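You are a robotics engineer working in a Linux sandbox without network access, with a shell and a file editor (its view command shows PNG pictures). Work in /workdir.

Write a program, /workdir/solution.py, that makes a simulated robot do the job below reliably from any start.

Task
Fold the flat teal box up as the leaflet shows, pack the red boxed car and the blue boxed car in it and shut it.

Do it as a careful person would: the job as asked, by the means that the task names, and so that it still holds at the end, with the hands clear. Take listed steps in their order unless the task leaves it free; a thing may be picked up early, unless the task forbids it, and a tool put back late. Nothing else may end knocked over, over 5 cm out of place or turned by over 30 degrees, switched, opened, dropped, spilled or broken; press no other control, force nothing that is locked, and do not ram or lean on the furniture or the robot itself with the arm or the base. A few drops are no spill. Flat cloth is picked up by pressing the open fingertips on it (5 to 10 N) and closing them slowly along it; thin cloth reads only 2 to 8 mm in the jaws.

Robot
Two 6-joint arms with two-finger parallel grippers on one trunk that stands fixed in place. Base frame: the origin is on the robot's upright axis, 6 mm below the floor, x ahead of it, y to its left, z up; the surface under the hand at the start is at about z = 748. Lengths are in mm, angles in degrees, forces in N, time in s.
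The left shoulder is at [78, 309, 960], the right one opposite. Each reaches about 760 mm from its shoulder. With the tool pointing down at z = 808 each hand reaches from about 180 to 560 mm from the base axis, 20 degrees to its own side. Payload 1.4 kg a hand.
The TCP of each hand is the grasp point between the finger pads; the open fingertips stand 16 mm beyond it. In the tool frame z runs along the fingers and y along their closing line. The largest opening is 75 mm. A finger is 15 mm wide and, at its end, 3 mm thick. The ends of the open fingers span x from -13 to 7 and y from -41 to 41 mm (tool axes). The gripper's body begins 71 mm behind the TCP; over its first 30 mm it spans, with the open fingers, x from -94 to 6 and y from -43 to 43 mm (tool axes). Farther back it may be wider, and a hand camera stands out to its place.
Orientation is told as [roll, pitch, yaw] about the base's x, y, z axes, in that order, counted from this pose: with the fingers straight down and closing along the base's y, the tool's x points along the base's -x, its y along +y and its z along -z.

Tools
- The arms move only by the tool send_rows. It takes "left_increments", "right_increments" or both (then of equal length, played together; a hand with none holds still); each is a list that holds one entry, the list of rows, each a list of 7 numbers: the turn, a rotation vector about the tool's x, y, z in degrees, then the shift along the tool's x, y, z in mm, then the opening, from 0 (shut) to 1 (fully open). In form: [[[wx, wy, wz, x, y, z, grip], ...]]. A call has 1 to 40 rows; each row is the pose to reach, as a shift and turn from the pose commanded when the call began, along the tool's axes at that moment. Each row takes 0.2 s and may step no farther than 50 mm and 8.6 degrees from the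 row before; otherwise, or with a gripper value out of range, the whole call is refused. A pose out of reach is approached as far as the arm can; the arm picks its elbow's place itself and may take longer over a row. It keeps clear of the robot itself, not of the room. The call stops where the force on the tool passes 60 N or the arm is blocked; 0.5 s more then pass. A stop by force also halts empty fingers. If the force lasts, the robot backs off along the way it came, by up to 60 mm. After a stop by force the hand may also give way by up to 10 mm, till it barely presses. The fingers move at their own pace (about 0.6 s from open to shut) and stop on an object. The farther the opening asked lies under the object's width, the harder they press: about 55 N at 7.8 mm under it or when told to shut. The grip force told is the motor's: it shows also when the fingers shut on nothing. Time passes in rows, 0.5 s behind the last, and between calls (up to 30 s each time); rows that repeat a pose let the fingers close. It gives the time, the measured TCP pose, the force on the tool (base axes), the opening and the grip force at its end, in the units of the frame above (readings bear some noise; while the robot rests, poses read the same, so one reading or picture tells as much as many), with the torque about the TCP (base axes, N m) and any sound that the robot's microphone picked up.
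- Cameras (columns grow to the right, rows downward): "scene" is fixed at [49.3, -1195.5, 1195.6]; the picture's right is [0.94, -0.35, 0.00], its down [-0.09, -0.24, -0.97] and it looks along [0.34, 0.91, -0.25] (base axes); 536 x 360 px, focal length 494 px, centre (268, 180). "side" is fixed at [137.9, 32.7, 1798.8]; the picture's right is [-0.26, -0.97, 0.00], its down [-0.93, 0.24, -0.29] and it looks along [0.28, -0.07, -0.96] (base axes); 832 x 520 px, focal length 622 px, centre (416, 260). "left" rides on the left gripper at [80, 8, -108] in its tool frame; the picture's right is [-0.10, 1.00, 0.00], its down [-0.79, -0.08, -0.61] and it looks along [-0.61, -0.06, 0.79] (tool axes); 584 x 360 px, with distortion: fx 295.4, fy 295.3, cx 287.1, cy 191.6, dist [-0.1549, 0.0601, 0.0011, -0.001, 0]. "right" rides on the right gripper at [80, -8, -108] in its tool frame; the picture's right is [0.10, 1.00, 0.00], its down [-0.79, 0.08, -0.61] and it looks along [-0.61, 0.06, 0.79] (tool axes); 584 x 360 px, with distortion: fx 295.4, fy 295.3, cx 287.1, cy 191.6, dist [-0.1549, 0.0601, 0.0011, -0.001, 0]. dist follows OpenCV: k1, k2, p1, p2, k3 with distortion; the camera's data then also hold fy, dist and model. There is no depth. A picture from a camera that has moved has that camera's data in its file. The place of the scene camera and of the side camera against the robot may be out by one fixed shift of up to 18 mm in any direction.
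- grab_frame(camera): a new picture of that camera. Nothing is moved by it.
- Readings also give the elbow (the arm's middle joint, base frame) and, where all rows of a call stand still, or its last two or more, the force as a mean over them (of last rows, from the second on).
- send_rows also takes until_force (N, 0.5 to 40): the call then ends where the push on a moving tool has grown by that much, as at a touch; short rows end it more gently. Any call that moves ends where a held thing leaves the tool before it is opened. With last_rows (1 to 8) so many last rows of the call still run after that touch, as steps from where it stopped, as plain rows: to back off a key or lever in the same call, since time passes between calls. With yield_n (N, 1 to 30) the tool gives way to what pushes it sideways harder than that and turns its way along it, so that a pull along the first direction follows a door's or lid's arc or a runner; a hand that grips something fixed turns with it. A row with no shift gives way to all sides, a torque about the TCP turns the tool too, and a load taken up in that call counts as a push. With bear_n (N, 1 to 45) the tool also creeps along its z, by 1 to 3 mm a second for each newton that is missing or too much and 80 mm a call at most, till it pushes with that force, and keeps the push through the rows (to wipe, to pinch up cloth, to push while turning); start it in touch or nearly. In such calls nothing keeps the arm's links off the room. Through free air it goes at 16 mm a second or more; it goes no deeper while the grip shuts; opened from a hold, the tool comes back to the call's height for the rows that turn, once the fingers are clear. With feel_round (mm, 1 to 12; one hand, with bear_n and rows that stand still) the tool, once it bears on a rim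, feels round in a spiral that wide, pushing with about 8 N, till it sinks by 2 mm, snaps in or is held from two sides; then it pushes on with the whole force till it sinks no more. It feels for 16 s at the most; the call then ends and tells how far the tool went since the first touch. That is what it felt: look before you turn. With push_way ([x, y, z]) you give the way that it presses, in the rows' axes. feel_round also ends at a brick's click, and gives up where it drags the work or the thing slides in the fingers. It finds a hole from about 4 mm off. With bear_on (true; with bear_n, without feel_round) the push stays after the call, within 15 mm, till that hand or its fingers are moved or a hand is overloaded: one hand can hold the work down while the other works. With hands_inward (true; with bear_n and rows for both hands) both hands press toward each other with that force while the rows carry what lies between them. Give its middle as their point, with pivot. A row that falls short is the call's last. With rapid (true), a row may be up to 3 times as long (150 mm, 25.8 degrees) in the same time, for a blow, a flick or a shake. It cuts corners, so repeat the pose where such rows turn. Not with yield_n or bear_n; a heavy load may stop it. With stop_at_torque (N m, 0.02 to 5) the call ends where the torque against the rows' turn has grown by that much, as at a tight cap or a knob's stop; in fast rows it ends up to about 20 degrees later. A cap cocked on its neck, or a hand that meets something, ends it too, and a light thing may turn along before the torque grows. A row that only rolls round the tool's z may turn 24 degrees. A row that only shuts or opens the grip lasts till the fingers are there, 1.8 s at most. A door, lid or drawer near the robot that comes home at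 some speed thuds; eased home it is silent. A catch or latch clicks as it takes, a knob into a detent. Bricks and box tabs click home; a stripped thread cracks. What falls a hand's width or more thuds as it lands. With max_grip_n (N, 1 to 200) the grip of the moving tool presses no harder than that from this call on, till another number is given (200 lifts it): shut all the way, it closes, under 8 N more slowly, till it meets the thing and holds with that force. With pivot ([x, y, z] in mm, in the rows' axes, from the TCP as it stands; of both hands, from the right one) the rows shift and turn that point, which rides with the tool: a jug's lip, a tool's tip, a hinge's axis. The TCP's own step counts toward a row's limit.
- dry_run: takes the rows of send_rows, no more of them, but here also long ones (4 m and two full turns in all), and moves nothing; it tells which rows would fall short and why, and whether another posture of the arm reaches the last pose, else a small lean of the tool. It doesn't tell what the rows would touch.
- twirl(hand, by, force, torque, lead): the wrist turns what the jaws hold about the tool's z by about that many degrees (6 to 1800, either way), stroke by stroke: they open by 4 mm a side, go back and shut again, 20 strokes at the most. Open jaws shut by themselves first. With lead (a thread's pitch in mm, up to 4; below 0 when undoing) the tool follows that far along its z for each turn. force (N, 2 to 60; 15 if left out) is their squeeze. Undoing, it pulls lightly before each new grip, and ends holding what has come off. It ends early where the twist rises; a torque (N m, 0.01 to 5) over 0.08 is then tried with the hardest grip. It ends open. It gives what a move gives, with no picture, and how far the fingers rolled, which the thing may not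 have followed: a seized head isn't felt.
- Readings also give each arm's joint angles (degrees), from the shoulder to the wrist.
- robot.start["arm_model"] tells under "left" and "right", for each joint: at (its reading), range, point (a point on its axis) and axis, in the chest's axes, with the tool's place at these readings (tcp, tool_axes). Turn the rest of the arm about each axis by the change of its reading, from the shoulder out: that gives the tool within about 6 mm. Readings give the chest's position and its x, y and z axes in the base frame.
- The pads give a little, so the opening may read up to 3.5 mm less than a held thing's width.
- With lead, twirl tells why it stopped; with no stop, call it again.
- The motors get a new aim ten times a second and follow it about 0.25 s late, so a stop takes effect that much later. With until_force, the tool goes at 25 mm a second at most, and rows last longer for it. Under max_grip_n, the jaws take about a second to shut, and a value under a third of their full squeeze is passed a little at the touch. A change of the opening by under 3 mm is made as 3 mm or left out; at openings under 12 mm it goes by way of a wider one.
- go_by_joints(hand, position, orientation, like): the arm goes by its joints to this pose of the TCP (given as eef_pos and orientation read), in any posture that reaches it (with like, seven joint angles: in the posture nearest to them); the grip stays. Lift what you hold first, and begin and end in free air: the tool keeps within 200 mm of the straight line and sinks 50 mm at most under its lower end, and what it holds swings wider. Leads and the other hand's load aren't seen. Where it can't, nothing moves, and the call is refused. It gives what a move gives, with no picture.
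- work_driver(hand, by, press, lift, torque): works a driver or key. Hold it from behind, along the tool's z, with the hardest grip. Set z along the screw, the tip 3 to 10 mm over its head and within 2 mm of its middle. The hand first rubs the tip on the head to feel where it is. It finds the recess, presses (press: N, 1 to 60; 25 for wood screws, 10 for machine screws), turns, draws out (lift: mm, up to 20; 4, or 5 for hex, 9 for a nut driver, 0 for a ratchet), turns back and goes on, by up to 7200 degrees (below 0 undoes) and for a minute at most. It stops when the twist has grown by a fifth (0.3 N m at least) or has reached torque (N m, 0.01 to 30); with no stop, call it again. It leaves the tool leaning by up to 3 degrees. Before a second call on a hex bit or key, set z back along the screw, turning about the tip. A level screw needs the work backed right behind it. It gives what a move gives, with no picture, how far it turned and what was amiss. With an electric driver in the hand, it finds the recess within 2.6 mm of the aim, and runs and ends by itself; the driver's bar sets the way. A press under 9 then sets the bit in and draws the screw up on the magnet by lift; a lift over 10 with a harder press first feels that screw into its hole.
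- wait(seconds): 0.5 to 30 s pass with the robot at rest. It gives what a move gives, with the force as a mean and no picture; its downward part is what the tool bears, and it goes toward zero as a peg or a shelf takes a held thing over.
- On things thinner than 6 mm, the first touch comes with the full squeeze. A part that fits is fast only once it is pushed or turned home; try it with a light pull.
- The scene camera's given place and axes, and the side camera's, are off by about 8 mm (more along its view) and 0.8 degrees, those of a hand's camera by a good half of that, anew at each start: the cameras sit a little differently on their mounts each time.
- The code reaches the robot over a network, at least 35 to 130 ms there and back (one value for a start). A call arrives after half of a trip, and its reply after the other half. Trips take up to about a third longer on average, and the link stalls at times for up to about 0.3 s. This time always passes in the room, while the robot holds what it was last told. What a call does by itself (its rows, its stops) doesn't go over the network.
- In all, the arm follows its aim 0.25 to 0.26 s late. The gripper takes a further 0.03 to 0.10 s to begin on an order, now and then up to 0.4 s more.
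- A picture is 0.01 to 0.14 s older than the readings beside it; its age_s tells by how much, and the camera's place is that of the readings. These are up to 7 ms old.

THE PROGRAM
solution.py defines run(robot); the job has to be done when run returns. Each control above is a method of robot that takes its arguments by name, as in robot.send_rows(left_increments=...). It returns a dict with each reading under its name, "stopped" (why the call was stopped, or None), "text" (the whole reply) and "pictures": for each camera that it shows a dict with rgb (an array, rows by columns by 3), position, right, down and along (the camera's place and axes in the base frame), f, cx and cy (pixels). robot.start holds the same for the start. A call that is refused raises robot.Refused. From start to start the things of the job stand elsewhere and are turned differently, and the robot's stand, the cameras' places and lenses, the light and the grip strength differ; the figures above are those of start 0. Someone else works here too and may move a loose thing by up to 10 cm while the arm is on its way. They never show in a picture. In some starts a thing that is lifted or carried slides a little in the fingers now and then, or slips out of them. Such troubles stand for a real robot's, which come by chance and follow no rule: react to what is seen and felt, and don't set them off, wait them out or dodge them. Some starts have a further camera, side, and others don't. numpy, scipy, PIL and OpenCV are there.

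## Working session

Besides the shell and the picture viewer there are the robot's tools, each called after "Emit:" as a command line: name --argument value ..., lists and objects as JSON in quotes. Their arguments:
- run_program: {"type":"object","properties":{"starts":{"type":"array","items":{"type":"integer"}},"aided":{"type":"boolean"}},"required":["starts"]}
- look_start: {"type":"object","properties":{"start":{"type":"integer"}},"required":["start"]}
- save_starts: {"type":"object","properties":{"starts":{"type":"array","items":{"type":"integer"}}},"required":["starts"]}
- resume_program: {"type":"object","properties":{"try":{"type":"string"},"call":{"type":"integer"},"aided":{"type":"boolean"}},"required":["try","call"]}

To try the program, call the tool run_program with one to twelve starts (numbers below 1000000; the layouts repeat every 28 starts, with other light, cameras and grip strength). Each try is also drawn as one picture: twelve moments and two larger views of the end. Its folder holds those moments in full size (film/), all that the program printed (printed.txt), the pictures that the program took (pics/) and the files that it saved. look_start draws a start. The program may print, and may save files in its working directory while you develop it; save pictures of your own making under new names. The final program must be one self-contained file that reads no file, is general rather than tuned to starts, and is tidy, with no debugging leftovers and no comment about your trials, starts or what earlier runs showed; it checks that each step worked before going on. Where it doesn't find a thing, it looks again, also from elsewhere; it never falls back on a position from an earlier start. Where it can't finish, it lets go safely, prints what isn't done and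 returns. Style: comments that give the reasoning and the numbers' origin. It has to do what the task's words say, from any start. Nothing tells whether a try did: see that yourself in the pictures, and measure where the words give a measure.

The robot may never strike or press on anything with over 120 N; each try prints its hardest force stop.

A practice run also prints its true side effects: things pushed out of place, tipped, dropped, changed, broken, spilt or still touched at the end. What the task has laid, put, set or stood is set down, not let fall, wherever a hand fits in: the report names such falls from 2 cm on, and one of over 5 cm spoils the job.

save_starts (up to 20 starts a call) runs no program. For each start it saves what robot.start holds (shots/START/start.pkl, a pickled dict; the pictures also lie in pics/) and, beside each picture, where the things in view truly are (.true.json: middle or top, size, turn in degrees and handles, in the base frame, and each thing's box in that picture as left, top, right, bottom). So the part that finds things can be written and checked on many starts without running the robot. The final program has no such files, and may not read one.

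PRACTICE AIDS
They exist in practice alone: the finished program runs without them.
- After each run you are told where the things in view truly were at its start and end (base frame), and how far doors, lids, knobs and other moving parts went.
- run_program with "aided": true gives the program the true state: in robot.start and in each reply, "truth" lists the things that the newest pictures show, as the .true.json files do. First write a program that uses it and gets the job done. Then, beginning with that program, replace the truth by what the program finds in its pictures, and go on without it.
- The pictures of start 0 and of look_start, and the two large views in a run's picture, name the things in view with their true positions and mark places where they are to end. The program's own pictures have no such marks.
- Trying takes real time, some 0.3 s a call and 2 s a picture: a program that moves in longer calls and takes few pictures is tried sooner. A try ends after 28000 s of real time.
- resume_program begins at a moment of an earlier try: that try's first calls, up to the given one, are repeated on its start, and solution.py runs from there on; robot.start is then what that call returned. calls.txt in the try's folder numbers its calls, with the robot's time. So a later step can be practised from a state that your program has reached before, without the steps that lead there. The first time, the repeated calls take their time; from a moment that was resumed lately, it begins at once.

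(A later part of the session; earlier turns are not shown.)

```bash
cd /workdir && cat st2.py st3.py st4.py
```

```text
from steps import *
def A(*x): return np.array(x,float)
def unit(v): v=np.array(v,float); return v/np.linalg.norm(v)
def lean(d,t,cam):
    """tool leaning by t toward the level direction d, camera side toward cam"""
    d=unit(d); return rotv(np.cross(Z,d),t)@tool(-Z,cam)
def az(a): return A(cs(a),sn(a),0)
FING=np.array([(x,s*np.interp(z,[0,16,36,56],[2.2,5,11,19]),-z) for z in np.arange(0,60,2.) for x in np.linspace(-np.interp(z,[0,16,36,51,68],[5,20,40,55,94]),5.5,8) for s in(-1,1)])
def touch(name,ang,pt,R):
    Rp,tp=frames(ang)[name]; loc=FING@R.T@Rp; m=inpoly(loc[:,:2]+pt,PANELS[name][3]); n=Rp[:,2]
    return Rp@A(*pt,0)+tp-n*loc[m,2].max(),n
def now(b): return truth(b.last)
def hold(b,h,uv,R,F=18,look=True):
    top=b.at(h,(*uv,75),R,g=1); b.move(**{h:top},hold=2); b.learn(h,.7)
    if look: relook(b,h)
    b.jaws(h,0)
    b.move(**{h:[b.at(h,(*uv,10),R)]},step=15); b.move(**{h:[b.at(h,(*uv,3),R),b.at(h,(*uv,3),R,F=(0,0,-F))]},step=5)
    b.held=(h,uv,R)
def unhold(b,z=80):
    h,uv,R=b.held; b.move(**{h:[b.at(h,(*uv,3),R),b.at(h,(*uv,z),R)]},step=20)
def settle(b,h,tip,R,F,tol=2,cap=10,n=3,**k):
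    F=np.array(F,float)
    for i in range(n):
        e=tip-b.rel(h,k.get('pt',TIP))
        if np.linalg.norm(e)<tol: break
        d=.3*e; F=F+d*min(1,2.5/np.linalg.norm(d)); F*=min(1,cap/np.linalg.norm(F)); b.move(**{h:b.at(h,tip,R,F=F,**k)},hold=1)
    return F
def foldup(b,h,c,n,L,cam,peak,phi0):
    c=A(*c,1.5); r=L-11
    def fr(a): return n*cs(a)+Z*sn(a),Z*cs(a)-n*sn(a)
    def tip(a): e,m=fr(a); return c+r*e-3.5*m
    def R(a): return lean(n,np.interp(a,[30,120,170],[45,28,15]),cam)
    out=c+n*(L+10); b.move(**{h:b.at(h,out+Z*70,R(0),g=1)},hold=2); b.learn(h,.7); relook(b,h)
    b.jaws(h,0); b.move(**{h:b.at(h,out+Z*10,R(0))},step=15)
    b.move(**{h:[b.at(h,out,R(0),F=-2*Z),b.at(h,c+n*(L-4),R(0),F=-2*Z-2*n)]},step=4,hold=1); T(b,'under',h)
    a0=8; f=np.zeros(2)
    for a1 in (50,90,peak):
        def F(a): e,m=fr(a); return f[0]*e+(f[1]+np.interp(a,[phi0,phi0+14,160],[0,1.3,6]))*m
        b.move(**{h:[b.at(h,tip(a),R(a),F=F(a)) for a in np.linspace(a0,a1,int((a1-a0)/6)+2)[1:]]},hold=1)
        f=f+np.array(fr(a1))@(settle(b,h,tip(a1),R(a1),F(a1))-F(a1)); a0=a1; T(b,f'at {a1} {f} {tip(a1)}',h)
    s=.58*(peak-14)
    b.move(**{h:[b.at(h,tip(a),R(a),F=F(peak)@fr(peak)[1]*fr(a)[1]*np.clip((a-s)/(peak-s),0,1)) for a in np.linspace(peak,s-22,12)[1:]]},hold=1)
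    b.move(**{h:b.at(h,tip(s-22)+n*35+Z*55,R(s-22))},step=20); T(b,'free')
def hand(sv): return 'left' if sv>0 else 'right'
def sidewall(b,sv):
    h,o=hand(sv),hand(-sv); nm='LS' if sv>0 else 'RS'; n=sv*V
    b.move(**{o:b.at(o,-n*130+Z*90,lean(-n,22,-U))})
    straddle(b,h,n*76.5,n,43.5,-U,0,16,22,log=False); sync(b); print(b.ang)
    b.move(**{h:b.at(h,n*135+Z*75,lean(n,45,-U),g=1)})
    hold(b,o,(0,0),lean(-n,22,-U)); foldup(b,h,(0,76.5*sv),n,43.5,-U,128,b.ang.get(nm,0)); unhold(b); sync(b)
def ear(b,sv,su,peak=150):
    h,o=hand(sv),hand(-sv); w='LS' if sv>0 else 'RS'; nm=w[0]+('FE' if su<0 else 'BE'); n=sv*V; ph=b.ang[w]
    R=lean(n,max(12,90-ph),n); pt=(su*(65.6+36),sv*100)
    def P(a,f=0,off=0):
        p,m=touch(nm,{w:ph,nm:a},pt,R); return p-m*off,m*f
    up=R@A(0,0,-1); a0=b.ang.get(nm,0); p0=P(a0,off=8)[0]
    b.move(**{h:b.at(h,p0+up*70,R,g=1)},hold=2); b.learn(h,.7); relook(b,h)
    hold(b,o,(-su*25,-sv*15),lean(-n,22,-U))
    b.jaws(h,0); b.move(**{h:b.at(h,p0,R)},step=12); f=np.zeros(3)
    for a1 in (90,peak):
        b.move(**{h:[b.at(h,P(a)[0],R,F=P(a,1+a/100)[1]) for a in np.linspace(a0,a1,int((a1-a0)/8)+2)[1:]]},hold=1); a0=a1
        T(b,f'ear {a1} {P(a1)[0]}',h)
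    F=settle(b,h,P(peak)[0],R,P(peak,2.5)[1],cap=5); T(b,f'ear {F}',h); s=.58*(peak-14)
    b.move(**{h:[b.at(h,P(a)[0],R) for a in np.linspace(peak,s-18,10)[1:]]},hold=1)
    b.move(**{h:b.at(h,P(s-18)[0]+up*70,R)},step=15); T(b,'free'); unhold(b); sync(b)
def truecar(b,h,which):
    """car pose in this hand's frame, from the truth (development only)"""
    b.grab('side'); cars=sorted([t for t in b.tr['truth'] if t['name']=='boxed car'],key=lambda t:-t['centre'][1]); t=cars[which]
    o,B=boxframe(b.tr); o2,B2=b.box[h]; return B.T@(A(*t['centre'])-o),t['yaw']-np.degrees(np.arctan2(B[1,0],B[0,0])),t['size']
def movecar(b,h,c,yaw,c2,yaw2,lift=8):
    H=b.H[h]; best=None
    for k in (0,180):
        for k2 in (0,180):
            d=(yaw2+k2-yaw-k+180)%360-180
            if abs(d)>90: continue
            R1,R2=tool(-Z,az(yaw+k)),tool(-Z,az(yaw2+k2)); m=min(H.solve(*b.at(h,(*p[:2],8),R)[:2],H.qc)[2] for p,R in((c,R1),(c2,R2)))
            if best is None or m>best[0]: best=(m,R1,R2)
    _,R1,R2=best; P=lambda p,z,R,g:b.at(h,(*p[:2],z),R,g=g)
    b.move(**{h:P(c,70,R1,1)},hold=2); b.learn(h,.7); b.move(**{h:P(c,8,R1,1)},step=15); b.move(**{h:P(c,8,R1,0)},hold=5,kw=dict(max_grip_n=9)); print('car w',H.w)
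    b.move(**{h:[P(c,8+lift,R1,0),P(c2,8+lift,R2,0)]},step=15); print('car w',H.w,b.force(h)); b.move(**{h:P(c2,6,R2,0)},step=4,hold=1); b.move(**{h:P(c2,7,R2,.85)},hold=2); b.move(**{h:P(c2,80,R2,.85)})
def pinchside(b,h,sv,u=15):
    w='LS' if sv>0 else 'RS'; ph=b.ang[w]; n=sv*V; R=lean(n,90-ph,-U); Rp,tp=frames(b.ang)[w]; p=Rp@A(u,sv*(76.5+18),1.5)+tp; up=-R[:,2]
    b.move(**{h:b.at(h,p+up*65,R,g=1)},hold=2); b.learn(h,.7); relook(b,h,True)
    b.move(**{h:[b.at(h,p+up*40,R,g=.4),b.at(h,p,R,g=.4)]},step=12); b.move(**{h:b.at(h,p,R)},hold=5,kw=dict(max_grip_n=20)); T(b,'pinched',h)
    return p,R
def carry(b,h,p,R,xy,yaw):
    o,B=b.box[h]; y0=np.degrees(np.arctan2(B[1,0],B[0,0])); path=[]
    for t in np.linspace(0,1,6)[1:]:
        b.box[h]=(o+t*(A(*xy,o[2])-o),rv([0,0,t*(yaw-y0)])@B); path.append(b.at(h,p,R))
    b.move(**{h:path},step=8,rstep=3,hold=2); T(b,'carried',h)
    for k in b.box: b.box[k]=b.box[h]
CH=('FW','WT','IW')
def front1(b):
    RB=lean(az(120),52,az(210)); side=1 if (RB@V)[2]<0 else -1; lo=(0,side*37.5,16)
    P=lambda p,R=RB,F=(0,0,0):b.at('left',p,R,lo,1,F)
    b.move(left=b.at('left',(0,150,110),lean(V,20,-U)))
    p,R=pinchside(b,'right',-1); carry(b,'right',p,R,(368,35),-45)
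    b.move(left=P((-140,105,65)),hold=2); b.learn('left',.7); relook(b,'left',True); b.save('p1')
    Q=lambda a:b.at('right',A(69,0,0)+rv([0,a,0])@(p-A(69,0,0)),rv([0,a,0])@R)
    b.move(right=Q(10),step=6,rstep=3,hold=1); T(b,'tipped','right')
    b.move(left=[P((-140,95,8)),P((-140,56,6))],step=10,hold=1); T(b,'under','left',lo)
    b.move(right=Q(4),step=4,rstep=2,hold=1); b.move(right=(*Q(4)[:2],.4),hold=2); b.move(right=b.at('right',p-R[:,2]*65,R,g=.4),step=15); T(b,'let go')
    hold(b,'right',(12,-12),lean(A(1,-.7,0),27,-V+U*0),look=False); T(b,'held')
    for a in ((25,8,5),(42,17,12),(58,25,20),(72,32,27),(84,38,32)):
        Rp,tp=frames(dict(zip(CH,a)))['IW']; t=Rp@A(-146,52,-6)+tp
        b.move(left=P(t,F=Rp[:,2]*2),step=8,hold=1); T(b,f'{a} {t}','left',lo)
    for a in ((58,25,20),(25,8,5)):
        Rp,tp=frames(dict(zip(CH,a)))['IW']; t=Rp@A(-146,52,-6)+tp; b.move(left=P(t),step=10)
    b.move(left=[P(t+A(0,50,0)),P(t+A(0,50,30))],step=15); T(b,'free')
def front2(b,v0=12):
    h='left'; R=lambda l:rv([0,-l,0])@lean(V,15,-V); side=1 if R(0)[0,1]>0 else -1
    def P(t,l,w=0,F=(0,0,0),g=None): return b.at(h,t,R(l),(0,side*(w/2+1)*(w>0),16),w/75 if g is None else g,F)
    def C(a,l,r=32): return touch('IW',dict(zip(CH,a)),(-118.8-r,v0),R(l))
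    def face(a,r=32):
        Rp,tp=frames(dict(zip(CH,a)))['IW']; return Rp@A(-118.8-r,v0,-1.2)+tp,Rp[:,2]
    f0=b.ang.get('FW',50); t0=C((f0-12,0,0),20)[0]
    b.move(left=[b.at(h,(-150,110,110),lean(az(150),25,az(240)),g=1),P(t0+A(-10,10,60),15,g=1)],hold=2); b.learn(h,.7); relook(b,h,True)
    b.jaws(h,0); b.move(left=P(t0+A(-10,0,60),15)); b.move(left=P(t0,20),step=12)
    for a,l in (((f0,1,1),20),((70,9,8),20),((81,20,18),18),((84,35,30),10),((82,52,46),0)):
        t,n=C(a,l); b.move(left=P(t,l,F=n*np.interp(sum(a),[50,120,180],[0,2,3])),step=6,hold=1); T(b,f'{a} {t}',h)
    t,n=face(a); b.move(left=P(t,-2,F=n*3)); b.move(left=[P(t,-2,w,n*3) for w in range(8,57,8)],hold=1,kw=dict(max_grip_n=25)); b.move(left=P(t,20,56,n*3),rstep=4,hold=1); T(b,'opened',h,(0,side*28,16))
    for a,l in (((90,55,50),20),((90,62,62),14),((90,68,75),8),((90,70,88),3),((90,72,98),0)):
        t,n=face(a); w=(t[0]+70.5)/cs(l)-1; b.move(left=P(t,l,w,n*4+U*3),step=5,hold=2); T(b,f'{a} {t} {w:.0f}',h,(0,side*(b.L.w/2+1),16))
    b.move(left=P(A(-59.5,v0,13),0,10,g=0),step=4,hold=5); T(b,'shut',h,(0,side*(b.L.w/2+1),16)); b.save('f2')
    b.move(left=P(A(-55,v0,13),0,20),hold=3); T(b,'eased',h)
from st2 import *
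def wallpose(sv,ph,u,beta,a=14):
    w='LS' if sv>0 else 'RS'; Rp,tp=frames({w:ph})[w]
    return Rp@A(u,sv*(76.5+a),1.5)+tp, rv([-sv*(90-ph),0,0])@rv([0,beta,0])@tool(-Z,-U)
def pinch(b,h,sv,u,beta,N=50):
    p,R=wallpose(sv,b.ang['LS' if sv>0 else 'RS'],u,beta); up=-R[:,2]
    b.move(**{h:b.at(h,p+up*70,R,g=1)},hold=2); b.learn(h,.7); relook(b,h,True)
    b.move(**{h:[b.at(h,p+up*45,R,g=.4),b.at(h,p,R,g=.4)]},step=12,kw=dict(max_grip_n=200)); b.jaws(h,0,N); b.move(**{h:b.at(h,p,R)},hold=2); T(b,'pinched',h)
    return p,R
def overbend(b,sv,peak=150):
    h,o=hand(sv),hand(-sv); n=sv*V; c=A(0,76.5*sv,1.5); r=34
    def fr(a): return n*cs(a)+Z*sn(a),Z*cs(a)-n*sn(a)
    def tip(a): e,m=fr(a); return c+r*e-3*m
    def R(a): return lean(n,np.interp(a,[30,120,170],[45,28,15]),-U)
    F=lambda a:fr(a)[1]*np.interp(a,[65,133,140,150,160],[0,4.5,9,15,18])
    b.move(**{h:b.at(h,tip(45)+Z*65,R(45),g=1),o:b.at(o,-n*100+Z*90,lean(-n,22,-U),g=1)},hold=2); b.learn(h,.7); relook(b,h); b.jaws(h,0)
    hold(b,o,(0,-25*sv),lean(-n,22,-U))
    b.move(**{h:[b.at(h,tip(a),R(a),F=F(a)) for a in range(45,peak+1,5)]},step=12,hold=2); T(b,'peak',h)
    b.move(**{h:[b.at(h,tip(a),R(a),F=F(a)*.5) for a in range(peak,59,-8)]+[b.at(h,tip(60)+Z*65,R(60))]},step=12,hold=1); T(b,'free'); unhold(b); sync(b)
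def roll(b,v0=25):
    h='left'; R=lambda l:rv([0,-l,0])@lean(V,np.interp(l,[20,36],[15,8]),-V); side=1 if R(0)[0,1]>0 else -1
    def P(t,l,w=0,F=(0,0,0),g=None): return b.at(h,t,R(l),(0,side*(w/2+1)*(w>0),16),w/75 if g is None else g,F)
    def C(a,l,r=32): return touch('IW',dict(zip(CH,a)),(-118.8-r,v0),R(l))
    def face(a,r=32):
        Rp,tp=frames(dict(zip(CH,a)))['IW']; return Rp@A(-118.8-r,v0,-1.2)+tp,Rp[:,2]
    b.move(left=P((-178,v0,65),25,g=1),hold=2); b.learn(h,.7); relook(b,h,True); b.jaws(h,0)
    p,Rw=wallpose(-1,80,35,10); b.move(right=b.at('right',p,Rw),rstep=4); Q=lambda a,F=0:b.at('right',A(69,0,0)+rv([0,a,0])@(p-A(69,0,0)),rv([0,a,0])@Rw,F=-F*Z)
    b.move(right=Q(15),step=6,rstep=3,hold=1); T(b,'tipped','right')
    b.move(left=[P((-168,v0,35),30),P((-160,v0,18),36),P((-139,v0,16),36)],step=10,hold=1); T(b,'under',h)
    b.move(right=Q(0,2),step=4,rstep=2,hold=1); T(b,'down','right')
    for a,l in (((25,3,2),36),((45,3,2),34),((70,3,2),28)):
        t,n=face(a,25); b.move(left=P(t,l,F=n*2),step=6,hold=1)
    b.move(right=b.at('right',*wallpose(-1,94,35,10),F=-5*Z),rstep=3,hold=1); T(b,'upright'); need(b,FW=(50,90)); b.save('f1')
def roll2(b,v0=25):
    h='left'; R=lambda l:rv([0,-l,0])@lean(V,np.interp(l,[20,36],[15,8]),-V); side=1 if R(0)[0,1]>0 else -1
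    def P(t,l,w=0,F=(0,0,0),g=None): return b.at(h,t,R(l),(0,side*(w/2+1)*(w>0),16),w/75 if g is None else g,F)
    def C(a,l,r=32): return touch('IW',dict(zip(CH,a)),(-118.8-r,v0),R(l))
    def face(a,r=32):
        Rp,tp=frames(dict(zip(CH,a)))['IW']; return Rp@A(-118.8-r,v0,-1.2)+tp,Rp[:,2]
    f=np.zeros(3)
    def go(t,l,w,F,tag):
        b.move(left=P(t,l,w,F+f),step=5,hold=1); pt=(0,side*(b.L.w/2+1)*(w>0),16); T(b,f'{tag} {t} {f}',h,pt)
        f[:]=f*.8+.25*(t-b.rel(h,pt)); f[:]*=min(1,8/np.linalg.norm(f))
    for a,l,F in (((90,8,6),20,3),((90,30,12),18,5),((90,55,12),10,6),((90,80,12),0,6)):
        t,n=C(a,l,18); go(t,l,0,n*F,a)
    f[:]=0; go(A(-55,v0,48),0,0,-Z*7,'near'); go(A(-55,v0,47),0,0,-Z*18,'press'); f[:]=0
    a=(90,84,12); t,n=face(a); go(t,-2,0,n*4,'out'); b.move(left=[P(t,-2,w,n*4+f) for w in range(8,57,8)],hold=1); go(t,15,56,n*4,'opened')
    for a,l in (((90,88,22),15),((90,88,37),12),((90,88,52),8),((90,85,70),3),((90,72,95),0)):
        t,n=face(a); w=(t[0]+70.5)/cs(l)-1; go(t,l,w,n*4+U*3,a)
    b.move(left=P(A(-59.5,v0,15),0,10,f,g=0),step=4,hold=5,kw=dict(max_grip_n=30)); T(b,'shut',h,(0,side*(b.L.w/2+1),16)); b.save('f2')
    b.move(left=P(A(-55,v0,15),0,20),hold=3); T(b,'eased',h)
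def need(b,**k):
    if type(b.r).__name__=='R': return
    sync(b)
    for n,(lo,hi) in k.items():
        if not lo<=b.ang.get(n,0)<=hi: raise RuntimeError(f'{n} {b.ang}')
def ear2(b,sv,su,peak=140):
    h,o=hand(sv),hand(-sv); w='LS' if sv>0 else 'RS'; nm=w[0]+('FE' if su<0 else 'BE'); n=sv*V; ph=b.ang[w]
    R=lambda a:lean(az(135),np.interp(a,[0,40,110],[18,22,8]),az(np.interp(a,[40,130],[265,215]))); pt=lambda a:(su*(65.6+45),sv*(76.5+np.interp(a,[50,100],[15,22])))
    def P(a,f=0,off=0):
        p,m=touch(nm,{w:ph,nm:a},pt(a),R(a)); return p-m*off,m*f
    a0=b.ang.get(nm,0); p0=P(a0,off=8)[0]; up=-R(a0)[:,2]
    b.move(**{h:b.at(h,p0+up*70,R(a0),g=1)},hold=2); b.learn(h,.7); relook(b,h,True); b.jaws(h,0)
    b.move(**{h:b.at(h,p0,R(a0))},step=12)
    for a1 in (15,50,90,peak):
        b.move(**{h:[b.at(h,P(a)[0],R(a),F=P(a,.6+max(a,0)/120)[1]) for a in np.linspace(a0,a1,int((a1-a0)/8)+2)[1:]]},hold=1); a0=a1
        T(b,f'ear {a1} {P(a1)[0]} {b.force(h)}',h)
    F=settle(b,h,P(peak)[0],R(peak),P(peak,1.8)[1],cap=4); T(b,f'ear {F}',h); s=.58*(peak-14)
    b.move(**{h:[b.at(h,P(a)[0],R(a)) for a in np.linspace(peak,s-18,10)[1:]]},hold=1)
    b.move(**{h:b.at(h,P(s-18)[0]+Z*60,R(s-18))},step=15); T(b,'free'); need(b,**{nm:(55,100)})
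from st3 import *
def overbend2(b,sv):
    h,o=hand(sv),hand(-sv); n=sv*V; c=A(0,76.5*sv,1.5); r=34
    def fr(a): return n*cs(a)+Z*sn(a),Z*cs(a)-n*sn(a)
    def tip(a): e,m=fr(a); return c+r*e-3*m
    def R(a): return lean(n,np.interp(a,[30,120,170],[45,28,15]),-U)
    F=lambda a:fr(a)[1]*np.interp(a,[65,133,140,150,160],[0,4.5,9,15,16])
    b.move(**{h:b.at(h,tip(45)+Z*65,R(45),g=1),o:b.at(o,-n*100+Z*90,lean(-n,22,-U),g=1)},hold=2); b.learn(h,.7); relook(b,h); b.jaws(h,0)
    hold(b,o,(0,-25*sv),lean(-n,22,-U))
    b.move(**{h:[b.at(h,tip(a),R(a),F=F(a)) for a in range(45,161,5)]},step=12,hold=1)
    for f in (2,4,6,8,10,12):
        T(b,'peak',h)
        if b.rel(h)[2]<17.5: break
        b.move(**{h:b.at(h,tip(160),R(160),F=F(160)-Z*f)},hold=1)
    b.move(**{h:[b.at(h,tip(a),R(a),F=F(a)*.5) for a in range(160,59,-8)]+[b.at(h,tip(60)+Z*65,R(60))]},step=12,hold=1); T(b,'free'); unhold(b); sync(b)
def roll3(b,v0=25):
    h='left'; R=lambda l:rv([0,-l,0])@lean(V,np.interp(l,[20,36],[15,8]),-V); side=1 if R(0)[0,1]>0 else -1
    def P(t,l,w=0,F=(0,0,0),g=None): return b.at(h,t,R(l),(0,side*(w/2+1)*(w>0),16),w/75 if g is None else g,F)
    def C(a,l,r=32): return touch('IW',dict(zip(CH,a)),(-118.8-r,v0),R(l))
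    def face(a,r=32):
        Rp,tp=frames(dict(zip(CH,a)))['IW']; return Rp@A(-118.8-r,v0,-1.2)+tp,Rp[:,2]
    S=lambda t:T(b,t,h,(0,side*(b.L.w/2+1)*(b.L.w>1),16))
    for a,l in (((90,8,6),20),((90,25,15),18),((90,45,20),10),((90,72,18),0)):
        t,n=C(a,l); b.move(left=P(t,l,F=n*3.5),step=6,hold=1); S(a)
    t,n=face(a); b.move(left=P(t,-2,F=n*4)); b.move(left=[P(t,-2,w,n*4) for w in range(8,57,8)],hold=1); b.move(left=P(t,15,56,n*4),rstep=4,hold=1); S('opened'); b.save('f1b')
    for a,l in (((90,82,25),15),((90,82,42),12),((90,82,61),8),((90,80,78),3),((90,72,98),0)):
        t,n=face(a); w=(t[0]+70.5)/cs(l)-1; b.move(left=P(t,l,w,n*4+U*2-Z*3),step=5,hold=1); S(a)
    def Q(z,g,F=0,l=0): return b.at(h,(-65,v0,z),R(l),TIP,g,-F*Z)
    b.move(left=Q(15,0,5),hold=5,kw=dict(max_grip_n=20)); S('shut'); b.save('f2')
    for F in (12,20,28):
        b.move(left=Q(12,0,F),step=3,hold=1); S(f'push {F}')
    b.move(left=Q(b.rel(h)[2],0,0),hold=1); b.move(left=Q(b.rel(h)[2],.3,0),hold=3); S('rel'); b.save('f3')
```

```bash
cd /workdir && cat st5.py solution.py vis0.py dry.py srch.py
```

```text
from st4 import *
def crease(b,h,nm,c,n,L,cam,peak,want,N=8,Fd=26,dwell=0):
    H=b.H[h]; c=A(*c,0); R0_=tool(-Z,cam); ax=np.cross(n,Z); side=-np.sign(R0_[:,1]@n); a0=-2.7; d=33
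    def P(al,w,z=3,F=0,g=None): return b.at(h,c-n*d+Z*z,rotv(ax,al)@R0_,(0,side*(w/2+1),16),(w if g is None else max(g,0))/75,(0,0,-F))
    S=lambda t:T(b,t,h,(0,side*H.w/2,16))
    for i in range(5):
        b.move(**{h:[P(a0,75,70)]},hold=2,kw=dict(max_grip_n=200)); b.learn(h,.7); relook(b,h,i==0); phi0=b.ang.get(nm,0)
        if type(b.r).__name__=='R': phi0=[0,22,55,90][i]
        if phi0>want: return
        d=min(L+7,68-L*cs(phi0)); hh=L*sn(phi0); amax=22 if phi0<12 else 31 if phi0<45 else 26
        def geo(al):
            dl=np.degrees(np.arcsin(min(.97,(hh+d*sn(al-a0))/L))); return d*cs(al)+L*cs(dl)+1.5*sn(dl),dl
        w0=geo(a0)[0]; wo=min(75,w0+12)
        b.move(**{h:[P(a0,wo,16)]},step=15); b.move(**{h:[P(a0,wo),P(a0,wo,3,Fd)]},step=6,kw=dict(max_grip_n=N))
        b.move(**{h:[P(a0,w,3,Fd) for w in np.linspace(wo,w0,4)[1:]]+[P(a0,w0,3,Fd,w0-10)]},hold=2)
        b.move(**{h:[P(a,geo(a)[0]-3,3,Fd,geo(a)[0]-12) for a in np.linspace(a0,amax,int((amax-a0)/3)+1)[1:]]},hold=1); S('top')
        w1=H.w
        if geo(amax)[1]>55:
            we=d*sn(180-peak)/sn(180-peak+amax)
            b.move(**{h:[P(amax,w,3,Fd,w-4) for w in np.linspace(w1,28,int(abs(w1-28)/4)+2)[1:]]},hold=1)
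            b.move(**{h:[P(amax,w,3,Fd,w-5) for w in np.linspace(28,we,int(abs(28-we)/4)+2)[1:]]},hold=2,kw=dict(max_grip_n=18)); S('over'); w1=H.w
            if dwell: b.r.wait(seconds=dwell); b.n+=1
        w2=min(75,max(58,w1+12))
        b.move(**{h:[P(amax,w,3,Fd*f) for w,f in zip(np.linspace(w1,w2,9)[1:],np.linspace(1,0,8))]+[P(amax-8,w2,25)]},step=15,kw=dict(max_grip_n=200)); S('open')
FWP=A(-65.5,25,20),lean(V,15,-V)
def pinchfront(b):
    h='left'; p,R=FWP
    b.move(left=b.at(h,p-R[:,2]*70,R,g=1),hold=2,kw=dict(max_grip_n=200)); b.learn(h,.7); relook(b,h)
    b.move(left=[b.at(h,p-R[:,2]*40,R,g=.45),b.at(h,p,R,g=.45)],step=12); b.jaws(h,0,45); b.move(left=b.at(h,p,R),hold=2); T(b,'pinched',h)
def dropfront(b):
    h='left'; p,R=FWP; b.jaws(h,.4); b.move(left=[b.at(h,p-R[:,2]*60,R,g=.4)])
def backear(b,h,sv,cam,peak=140,l=5):
    w='LS' if sv>0 else 'RS'; nm=w[0]+'BE'; ph=b.ang[w]
    m=lambda a:A(-sn(a),-sv*cs(a),0); R=lambda a:lean(-m(a),l,az(np.interp(a,[0,140],cam))); pt=(65.6+40,sv*(76.5+20))
    def P(a,f=0,off=0):
        p,m=touch(nm,{w:ph,nm:a},pt,R(a)); return p-m*off,m*f
    a0=b.ang.get(nm,0); p0=P(a0,off=8)[0]
    b.move(**{h:b.at(h,p0+Z*60,R(a0),g=1)},hold=2); b.learn(h,.7); relook(b,h); b.jaws(h,0)
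    b.move(**{h:b.at(h,p0,R(a0))},step=12)
    for a1 in (90,peak):
        b.move(**{h:[b.at(h,P(a)[0],R(a),F=P(a,.6+max(a,0)/200)[1]) for a in np.linspace(a0,a1,int(abs(a1-a0)/8)+2)[1:]]},hold=1); a0=a1
        T(b,f'ear {a1} {P(a1)[0]}',h)
    b.r.wait(seconds=25); b.n+=1; s=.58*(peak-14)+10
    b.move(**{h:[b.at(h,P(a)[0],R(a)) for a in np.linspace(peak,s-18,10)[1:]]},hold=1)
    b.move(**{h:b.at(h,P(s-18)[0]+Z*60,R(s-18))},step=15); T(b,'free'); need(b,**{nm:(55,100)})
def lidup(b,v0=0):
    h='right'; p,Rw=FWP; c=A(-70.5,0,0); Q=lambda a,F=0:b.at('left',c+rv([0,-a,0])@(p-c),rv([0,-a,0])@Rw,F=-F*Z)
    R=lambda l:lean(U,l,-V)
    def face(bw,ld,s):
        Rp,tp=frames({'BW':bw,'LID':ld})['LID']; return Rp@A(112.1+s,v0,-2.2)+tp,Rp[:,2]
    b.move(right=b.at(h,(262,v0,75),R(20),g=1),hold=2); b.learn(h,.7); relook(b,h); b.jaws(h,0)
    b.move(left=Q(14),rstep=3,hold=1); T(b,'tipped','left')
    b.move(right=[b.at(h,(255,v0,25),R(36)),b.at(h,(215,v0,15),R(42))],step=10,hold=1); T(b,'under',h)
    b.move(left=Q(0,6),rstep=3,hold=1); T(b,'down',h)
    for bw,l,s in ((25,42,105),(45,42,95),(70,32,85),(92,20,75)):
        t,n=face(bw,8,s); b.move(right=b.at(h,t,R(l),F=n),step=10,hold=1); T(b,f'{bw} {t}',h); need(b,BW=(bw-25,99))
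    b.save('up')
def lidface(bw,ld,s,v0=0):
    Rp,tp=frames({'BW':bw,'LID':ld})['LID']; return Rp@A(112.1+s,v0,-2.2)+tp,Rp[:,2]
def lidpose(b,bw,ld,s,l,f=1):
    t,n=lidface(bw,ld,s); return b.at('right',t,lean(U,l,-V),F=n*f)
def packcar(b,h,c,yaw,v):
    H=b.H[h]; best=None; c2=A(6,v,0)
    for k in (0,180):
        for k2 in (0,180):
            R1,R2=tool(-Z,az(yaw+k)),tool(-Z,az(k2)); S=[H.solve(*b.at(h,(*p[:2],60),R)[:2],A(0,30,90,50,90,0)) for p,R in((c,R1),(c2,R2))]; m=min(s[2] if s[1]<1 else -99 for s in S)-abs(S[0][0][5]-S[1][0][5])/10-200*(abs((yaw+k-k2+180)%360-180)>90)-abs(S[0][0][5]-H.q[5])/3
            if best is None or m>best[0]: best=(m,R1,R2)
    _,R1,R2=best; P=lambda p,z,R,g:b.at(h,(*p[:2],z),R,g=g)
    b.move(**{h:P(c,80,R1,1)},hold=2,kw=dict(max_grip_n=200)); b.learn(h,.7); b.move(**{h:P(c,8,R1,1)},step=15); b.move(**{h:P(c,8,R1,0)},hold=6,kw=dict(max_grip_n=9)); w=H.w
    b.move(**{h:[P(c,70,R1,0),*([P(c,175,R1,0),P(c2,175,R2,0)] if v<0 else []),P(c2,70,R2,0)]},step=15,hold=1); b.learn(h,.7); b.move(**{h:P(c2,9,R2,0)},step=8,hold=1); T(b,'set',h); b.jaws(h,(w+10)/75); b.move(**{h:P(c2,80,R2,(w+10)/75)},step=15)
def resync(b,h):
    H=b.H[h]; H.bias=np.zeros(6); H.W=np.zeros(6)
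    if type(b.r).__name__=='R': H.qc=H.q; return
    p,R=H.raw; q=H.q.copy(); t0=b.last['t']
    b.last=b.r.go_by_joints(hand=h,position=[float(x) for x in p],orientation=[float(x) for x in torpy(R)],like=list(b.last[h+'_joint angles'])); b.n+=1
    for G in b.H.values(): G.read(b.last)
    H.cmd=(p,R); H.qc=q; H.aim=H.pose(q); print('resync',h,b.last['t']-t0,H.qc-H.q,b.last['stopped'])
def shut(b):
    h='right'; Rs=lean(az(135),24,-V); bw=b.ang['BW']
    b.move(left=b.at('left',(-100,10,80),Rs,g=1),right=[b.at(h,(280,-30,170),lean(U,15,-V),g=1)],hold=2); b.learn('left',.7); b.learn(h,.7); relook(b,'left'); relook(b,h); b.jaws('left',0); b.jaws(h,0)
    b.move(left=[b.at('left',(-85,10,25),Rs),b.at('left',(-73,10,25),Rs)],step=10)
    b.move(right=[lidpose(b,bw-6,0,150,30,0),lidpose(b,bw-5,0,115,40,0)],step=15)
    for a,ld,s,l in ((65,0,112,34),(91,10,105,20),(91,30,98,20),(91,50,92,20),(91,65,90,20),(91,75,88,20),(91,83,88,20),(91,92,88,20)):
        b.move(right=lidpose(b,a,ld,s,l,1.3),step=8,hold=1); T(b,f'{a} {ld} {lidface(a,ld,s)[0]}',h)
    b.move(right=lidpose(b,91,92,88,20,8),hold=1); T(b,'pressed',h); b.save('shut')
    b.move(right=[lidpose(b,91,92,88,20,0),lidpose(b,91,40,88,20,0)],step=8); T(b,'off'); b.move(left=b.at('left',(-100,10,80),Rs))
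    b.r.wait(seconds=10); b.ang={}; sync(b); print(b.ang)
import sys; sys.path.insert(0,'/workdir')
from st5 import *
import time
def run(robot):
    b=Rig.load(robot,'/workdir/runs/045_start6/state_shut.pkl'); sync(b); h='right'; t=time.time()
    for i in range(10): robot.wait(seconds=30)
    print(time.time()-t)
    for z in (46,52,58,66,76):
        b.move(right=[b.at(h,(-19,0,z),lean(U,20,-V))],step=8,hold=2); T(b,'off',h)
    b.move(right=[b.at(h,(0,0,180),lean(U,20,-V))],step=8); T(b,'off')
    for i in range(3): b.r.wait(seconds=20); b.ang={}; sync(b); print(b.ang['BW'],b.ang['LID'],b.ang.get('FL'))
from lib0 import *
from scipy.ndimage import map_coordinates
def mirror(half): return half+[(u,-v) for u,v in half[::-1]]
def flip(poly): return [(u,-v) for u,v in poly[::-1]]
SIDE=[(-66.5,76.5),(66.5,76.5),(66.5,120),(-66.5,120)]
FE=[(-65.6,80),(-65.6,118.2),(-102,118.2),(-121,108),(-121,80)]
BE=[(65.6,80),(116.3,80),(116.3,108),(98,118),(65.6,118)]
WING=[(120,71.8),(234,71.8),(222,106.8),(157,106.8),(145,100.5),(135,94),(126,85.5),(121.5,79)]
PANELS={
 'base':(None,None,None,mirror([(69,76.5),(-69,76.5)])),
 'LS':('base',(0,76.5),(1,0),SIDE),'RS':('base',(0,-76.5),(-1,0),flip(SIDE)),
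 'LFE':('LS',(-65.6,0),(0,1),FE),'RFE':('RS',(-65.6,0),(0,1),flip(FE)),
 'LBE':('LS',(65.6,0),(0,-1),BE),'RBE':('RS',(65.6,0),(0,-1),flip(BE)),
 'FW':('base',(-69,0),(0,1),mirror([(-69,77.3),(-111.9,77.3)])),
 'WT':('FW',(-111.9,0),(0,1),mirror([(-111.9,74),(-118.8,74)])),
 'IW':('WT',(-118.8,0),(0,1),mirror([(-118.8,74),(-160.3,71.5),(-160.3,59.5),(-163.2,59.5),(-163.2,25.5),(-160.3,25.5)])),
 'BW':('base',(69.2,0),(0,-1),mirror([(112.1,76.5),(69.2,76.5)])),
 'LID':('BW',(112.1,0),(0,-1),mirror([(240.5,72.3),(112.1,72.3)])),
 'LW':('LID',(0,71.8),(1,0),WING),'RW':('LID',(0,-71.8),(-1,0),flip(WING)),
 'FL':('LID',(240.5,0),(0,-1),mirror([(276.3,55),(240.5,67)])),
}
def frames(ang):
    F={'base':(np.eye(3),np.zeros(3))}
    for n,(par,pv,ax,_) in PANELS.items():
        if par:
            R=rotv([*ax,0],ang.get(n,0)); c=np.array([*pv,1.5]); Rp,tp=F[par]
            F[n]=(Rp@R,Rp@(c-R@c)+tp)
    return F
def inpoly(P,poly):
    poly=np.asarray(poly,float); x,y=P[:,0,None],P[:,1,None]; a=poly; b=np.roll(poly,-1,0)
    with np.errstate(all='ignore'):
        c=((a[:,1]>y)!=(b[:,1]>y))&(x<(b[:,0]-a[:,0])*(y-a[:,1])/(b[:,1]-a[:,1])+a[:,0])
    return c.sum(1)%2==1
def edge_samples(step=3.):
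    out=[]
    for n,(_,_,_,poly) in PANELS.items():
        p=np.array(poly,float); area=np.sum(p[:,0]*np.roll(p[:,1],-1)-p[:,1]*np.roll(p[:,0],-1))
        for i,(a,b) in enumerate(zip(p,np.roll(p,-1,0))):
            L=np.linalg.norm(b-a)
            if L<5: continue
            t=(b-a)/L; nn=np.array([t[1],-t[0]])*np.sign(area); k=max(1,int((L-3)/step))
            for s in (np.arange(k)+.5)/k*(L-3)+1.5:
                q=a+t*s; o=(q+nn*1.0)[None]
                if any(inpoly(o,PANELS[m][3])[0] for m in PANELS): continue
                out.append((n,q,t,nn,i))
    return out
ES=edge_samples()
E_N=np.array([e[0] for e in ES]);E_P=np.array([e[1] for e in ES]);E_T=np.array([e[2] for e in ES]);E_O=np.array([e[3] for e in ES]);E_I=np.array([e[4] for e in ES])
def teal(rgb):
    f=rgb.astype(np.float32); return (f[...,1]+f[...,2]-2*f[...,0])/(f.sum(2)+40)
def hit(F,eye,P,skip=None):
    """first panel crossing along eye->P (param t) """
    T=np.full(len(P),np.inf)
    for n,(R,t) in F.items():
        e=(eye-t)@R; q=(P-t)@R
        with np.errstate(all='ignore'): s=(1.5-e[2])/(q[:,2]-e[2])
        m=(s>0)&inpoly((e+(q-e)*s[:,None])[:,:2],PANELS[n][3])
        if skip is not None: m&=skip!=n
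        T=np.where(m,np.minimum(T,s),T)
    return T
def campose(c): return np.array([c['right'],c['down'],c['along']]).T,np.array(c['position'],float)
def proj(c,Rc,pc,P): return project({**c,'position':pc,'right':Rc[:,0],'down':Rc[:,1],'along':Rc[:,2]},P)
def finger_mask(c,h,w,grow=5):
    Rc=np.array([[-.1,1,0],[-.79,-.08,-.61],[-.61,-.06,.79]]).T*[[1],[1],[1]]; pc=np.array([80,8,-108.])
    if h=='right': Rc=np.array([[.1,1,0],[-.79,.08,-.61],[-.61,.06,.79]]).T; pc=np.array([80,-8,-108.])
    m=np.zeros(c['rgb'].shape[:2],np.uint8)
    for s in(-1,1):
        P=np.array([(x,s*(w/2+y),z) for z,x0,t in((17,-7,3),(-20,-42,12),(-58,-94,29)) for x in(x0,7) for y in(0,t)],float)
        cv2.fillConvexPoly(m,cv2.convexHull(proj(c,Rc,pc,P).astype(np.int32)),1)
    m[295:]=1
    return cv2.dilate(m,np.ones((2*grow+1,)*2,np.uint8))
def coarse(c,Rc,pc,ang,mask,reach=45):
    t=teal(c['rgb']); T=np.clip((t-0.08)/0.08,-1,1)*(mask==0); F=frames(ang); best=None
    T=cv2.copyMakeBorder(cv2.resize(T.astype(np.float32),None,fx=.5,fy=.5,interpolation=cv2.INTER_AREA),*[reach//2]*4,cv2.BORDER_CONSTANT,value=0)
    for roll in (-6,-3,0,3,6):
        R=Rc@rotv([0,0,1],roll); m=np.zeros((c['rgb'].shape[0]//2,c['rgb'].shape[1]//2),np.uint8)
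        for n,(Rp,tp) in F.items():
            p=np.array(PANELS[n][3],float); p=np.concatenate([np.linspace(a,b,4,endpoint=False) for a,b in zip(p,np.roll(p,-1,0))])
            P=np.c_[p,np.full(len(p),1.5)]@Rp.T+tp
            if ((P-pc)@R[:,2]).min()<10: continue
            cv2.fillPoly(m,[(proj(c,R,pc,P)/2).round().astype(np.int32)],1)
        k=m.astype(np.float32); k=k-cv2.GaussianBlur(k,(0,0),6)
        S=cv2.matchTemplate(T,k,cv2.TM_CCORR); _,v,_,loc=cv2.minMaxLoc(S)
        if best is None or v>best[0]: best=(v,R,2*(np.array(loc)-reach//2))
    _,R,d=best
    return R@Rot.from_rotvec([d[1]/c['f'],-d[0]/c['f'],0]).as_matrix()
def model_points(ang,eye,sel=None):
    F=frames(ang); P=np.zeros((len(ES),3));Tn=P.copy();O=P.copy()
    for n,(R,t) in F.items():
        m=E_N==n; e=(eye-t)@R
        facing=np.sum((e[:2]-E_P[m])*E_O[m],1)>0
        z=np.where(facing==(e[2]>1.5),ZB,3-ZB) if 0 else np.where(facing,ZB,3.) if e[2]>1.5 else np.where(facing,3-ZB,0.)
        P[m]=np.c_[E_P[m],z]@R.T+t; Tn[m]=E_T[m]@R[:,:2].T; O[m]=E_O[m]@R[:,:2].T
    return F,P,Tn,O
ZB=1.5
def measure(c,t,Rc,pc,ang,mask,rng):
    F,P,Tn,O=model_points(ang,pc)
    uv=proj(c,Rc,pc,P); d=proj(c,Rc,pc,P+Tn)-uv; n=np.c_[d[:,1],-d[:,0]]; n/=np.linalg.norm(n,axis=1)[:,None]+1e-9
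    n*=np.sign(np.sum(n*(proj(c,Rc,pc,P+O)-uv),1))[:,None]
    H,W=t.shape; ok=((P-pc)@Rc[:,2]>20)&(uv[:,0]>4)&(uv[:,0]<W-5)&(uv[:,1]>4)&(uv[:,1]<H-5)
    ok[ok]&=mask[uv[ok,1].astype(int),uv[ok,0].astype(int)]==0
    dist=np.linalg.norm(P-pc,axis=1)
    ok&=hit(F,pc,P,E_N)>1-4/dist
    for k in(2.5,5,8): ok&=np.isinf(hit(F,pc,P+O*k))
    i=np.where(ok)[0]; s=np.arange(-rng-1.5,rng+1.6,.5)
    q=uv[i,None]+n[i,None]*s[None,:,None]
    pr=map_coordinates(t,[q[...,1]-.5,q[...,0]-.5],order=1,mode='nearest')
    g=pr[:,:-4]-pr[:,4:]; sg=s[2:-2]
    g=g*(pr[:,:-4]>0.03)
    j=np.argmax((g*np.exp(-.5*(sg/rng)**2))[:,1:-1],1)+1; r=np.arange(len(i)); a,b,cc=g[r,j-1],g[r,j],g[r,j+1]
    off=sg[j]+.5*np.clip(.5*(a-cc)/np.minimum(a-2*b+cc,-1e-6),-1,1)
    good=b>0.1
    return i[good],(uv[i]+n[i]*off[:,None])[good],n[i][good],len(i)
def fit(c,Rc,pc,ang,mask,ranges=(14,8,4,2.5,2.5)):
    t=teal(c['rgb']); R0_,p0=Rc,pc
    for rng in ranges:
        i,tg,n,nv=measure(c,t,Rc,pc,ang,mask,rng)
        P=model_points(ang,pc)[1][i]
        for it in range(4):
            def res(x): return np.sum((proj(c,Rc@Rot.from_rotvec(x[:3]).as_matrix(),pc+x[3:],P)-tg)*n,1)
            r=res(np.zeros(6)); h=[1e-4]*3+[1e-2]*3; J=np.array([(res(np.eye(6)[k]*h[k])-r)/h[k] for k in range(6)]).T
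            w=1/(1+(r/(rng/5))**2)
            A=J.T@(J*w[:,None])+np.diag([100]*3+[.002]*3)
            x=-np.linalg.solve(A,J.T@(w*r)); Rc=Rc@Rot.from_rotvec(x[:3]).as_matrix(); pc=pc+x[3:]
    return Rc,pc,dict(i=i,r=r,tg=tg,n=n,nv=nv,A=A,P=P)
def draw(c,Rc,pc,ang,info=None,k=2,mask=None):
    im=cv2.resize(c['rgb'][:,:,::-1],None,fx=k,fy=k,interpolation=cv2.INTER_CUBIC)
    for u in proj(c,Rc,pc,model_points(ang,pc)[1]): cv2.circle(im,tuple((u*k).clip(-1e4,1e4).astype(int)),1,(0,0,255),-1)
    if info:
        for u in info['tg']: cv2.circle(im,tuple((u*k).astype(int)),1,(255,255,255),-1)
    if mask is not None:
        cs,_=cv2.findContours(cv2.resize(mask,None,fx=k,fy=k),0,1); cv2.drawContours(im,cs,-1,(255,0,255),1)
    return im
# offline run of solution.py on a perfect arm: reach, shelf, table and hand-hand clearance
import sys,os; sys.path.insert(0,'/workdir'); os.makedirs('/tmp/dry',exist_ok=True); os.chdir('/tmp/dry')
import core,geo,numpy as np,builtins,traceback
from core import *
from scipy.spatial import cKDTree
rep={}; ext={}
def play(s,P,**kw):
    ln=tuple(f.lineno for f in traceback.extract_stack() if f.filename.endswith(('solution.py','steps.py','st2.py','st3.py')))
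    N=len(next(iter(P.values())))
    for k in range(N):
        for h,path in P.items():
            H=s.H[h]; p,R,g,W=path[k]; q,e,m=H.solve(p,R,H.qc); q0=q; q=q+np.degrees(H.K.jac(q).T@W/1000/KJ); m=np.minimum(q-H.K.rng[:,0],H.K.rng[:,1]-q).min()
            H.qc=H.q=q0; H.qf=q; H.aim=(p,R); H.grip=g; H.W=W; H.w=75*g
            if k%2 and k<N-1: continue
            C={n:geo.arm(n,G.q+G.dq(G.q),G.w) for n,G in s.H.items()}; me=np.concatenate(C[h]); ot=np.concatenate(C['left' if h=='right' else 'right'])
            z=s.box[h][0][2]; d=min(geo.slab(me+[0,0,dz]) for dz in(731-z,750-z)); hh=cKDTree(ot).query(me)[0].min(); tb=C[h][1][:,2].min()-z
            if any(G.W.any() for G in s.H.values()):
                C2=[np.concatenate(geo.arm(n,getattr(G,'qf',G.qc),G.w)) for n,G in s.H.items()]; hh=min(hh,cKDTree(C2[0]).query(C2[1])[0].min()+5)
            rm=geo.room(me,z)
            bad=min((m if e<1 else -99)-5,d-12,hh-15,tb-12,rm-8)
            if bad<0 and bad<rep.get(ln,(0,))[0]: rep[ln]=(bad,f'{ln} {h} k{k}/{N} tip{s.rel(h).round()} q{q.round()} e{e:.0f} m{m:.0f} shelf{d:.0f} hands{hh:.0f} table{tb:.0f} room{rm:.0f}\n')
Rig.play=play; Rig.look=lambda s,h,wide=False:s.box[h]; Rig.grab=lambda s,c:setattr(s,'tr',s.last); Rig.save=lambda s,n:0; Rig.learn=lambda s,h,k=1:0
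import steps; steps.sync=lambda b:0
class R:
    dry=True
    start={'truth':[{'name':'flat teal box','centre':[0,0,0],'yaw':0,'tilt':0}],'text':''}
    def wait(s,**k): return s.start
builtins.print=lambda *a,**k:0
import solution
try: solution.run(R())
finally: sys.stdout.write(''.join(v[1] for v in rep.values())+f'dry done\n')
from st4 import *
import geo
from scipy.spatial import cKDTree
def ev(h,c,yaw,tip,R,w=0,other=None,zt=738):
    B=rv([0,0,yaw]); Rw=B@R; p=A(*c,zt)+B@A(*tip)-Rw@TIP; q,m=geo.ik(h,p,Rw); C=np.concatenate(geo.arm(h,q,w))
    return dict(q=q,m=m,shelf=min(geo.slab(C+[0,0,d]) for d in(-7,12)),room=geo.room(C,zt),hands=99 if other is None else other.query(C)[0].min(),C=C)
def tree(*a,**k): return cKDTree(ev(*a,**k)['C'])
def best(h,c,yaw,tip,other,dirs,leans,cams,w=0,n=5):
    out=[]
    for d in dirs:
        for l in leans:
            for cm in cams:
                e=ev(h,c,yaw,tip,lean(az(d),l,az(cm)),w,other); out.append((min(e['m']*2,e['shelf'],e['hands'],e['room']),d,l,cm,e))
    for s,d,l,cm,e in sorted(out,key=lambda x:-x[0])[:n]: print(f'dir {d} lean {l} cam {cm}: m{e["m"]:.0f} shelf{e["shelf"]:.0f} hands{e["hands"]:.0f} room{e["room"]:.0f}',e['q'].round())
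if __name__=='__main__':
    t=tree('left',(388,36),-54,(-62,28,20),lean(V,15,-V),9)
    for l in (10,20,30): best('right',(388,36),-54,(-61,-60,46),t,(-120,-90,-60,-30,0),(l,),(120,150,180,210,240,270),n=3)
```

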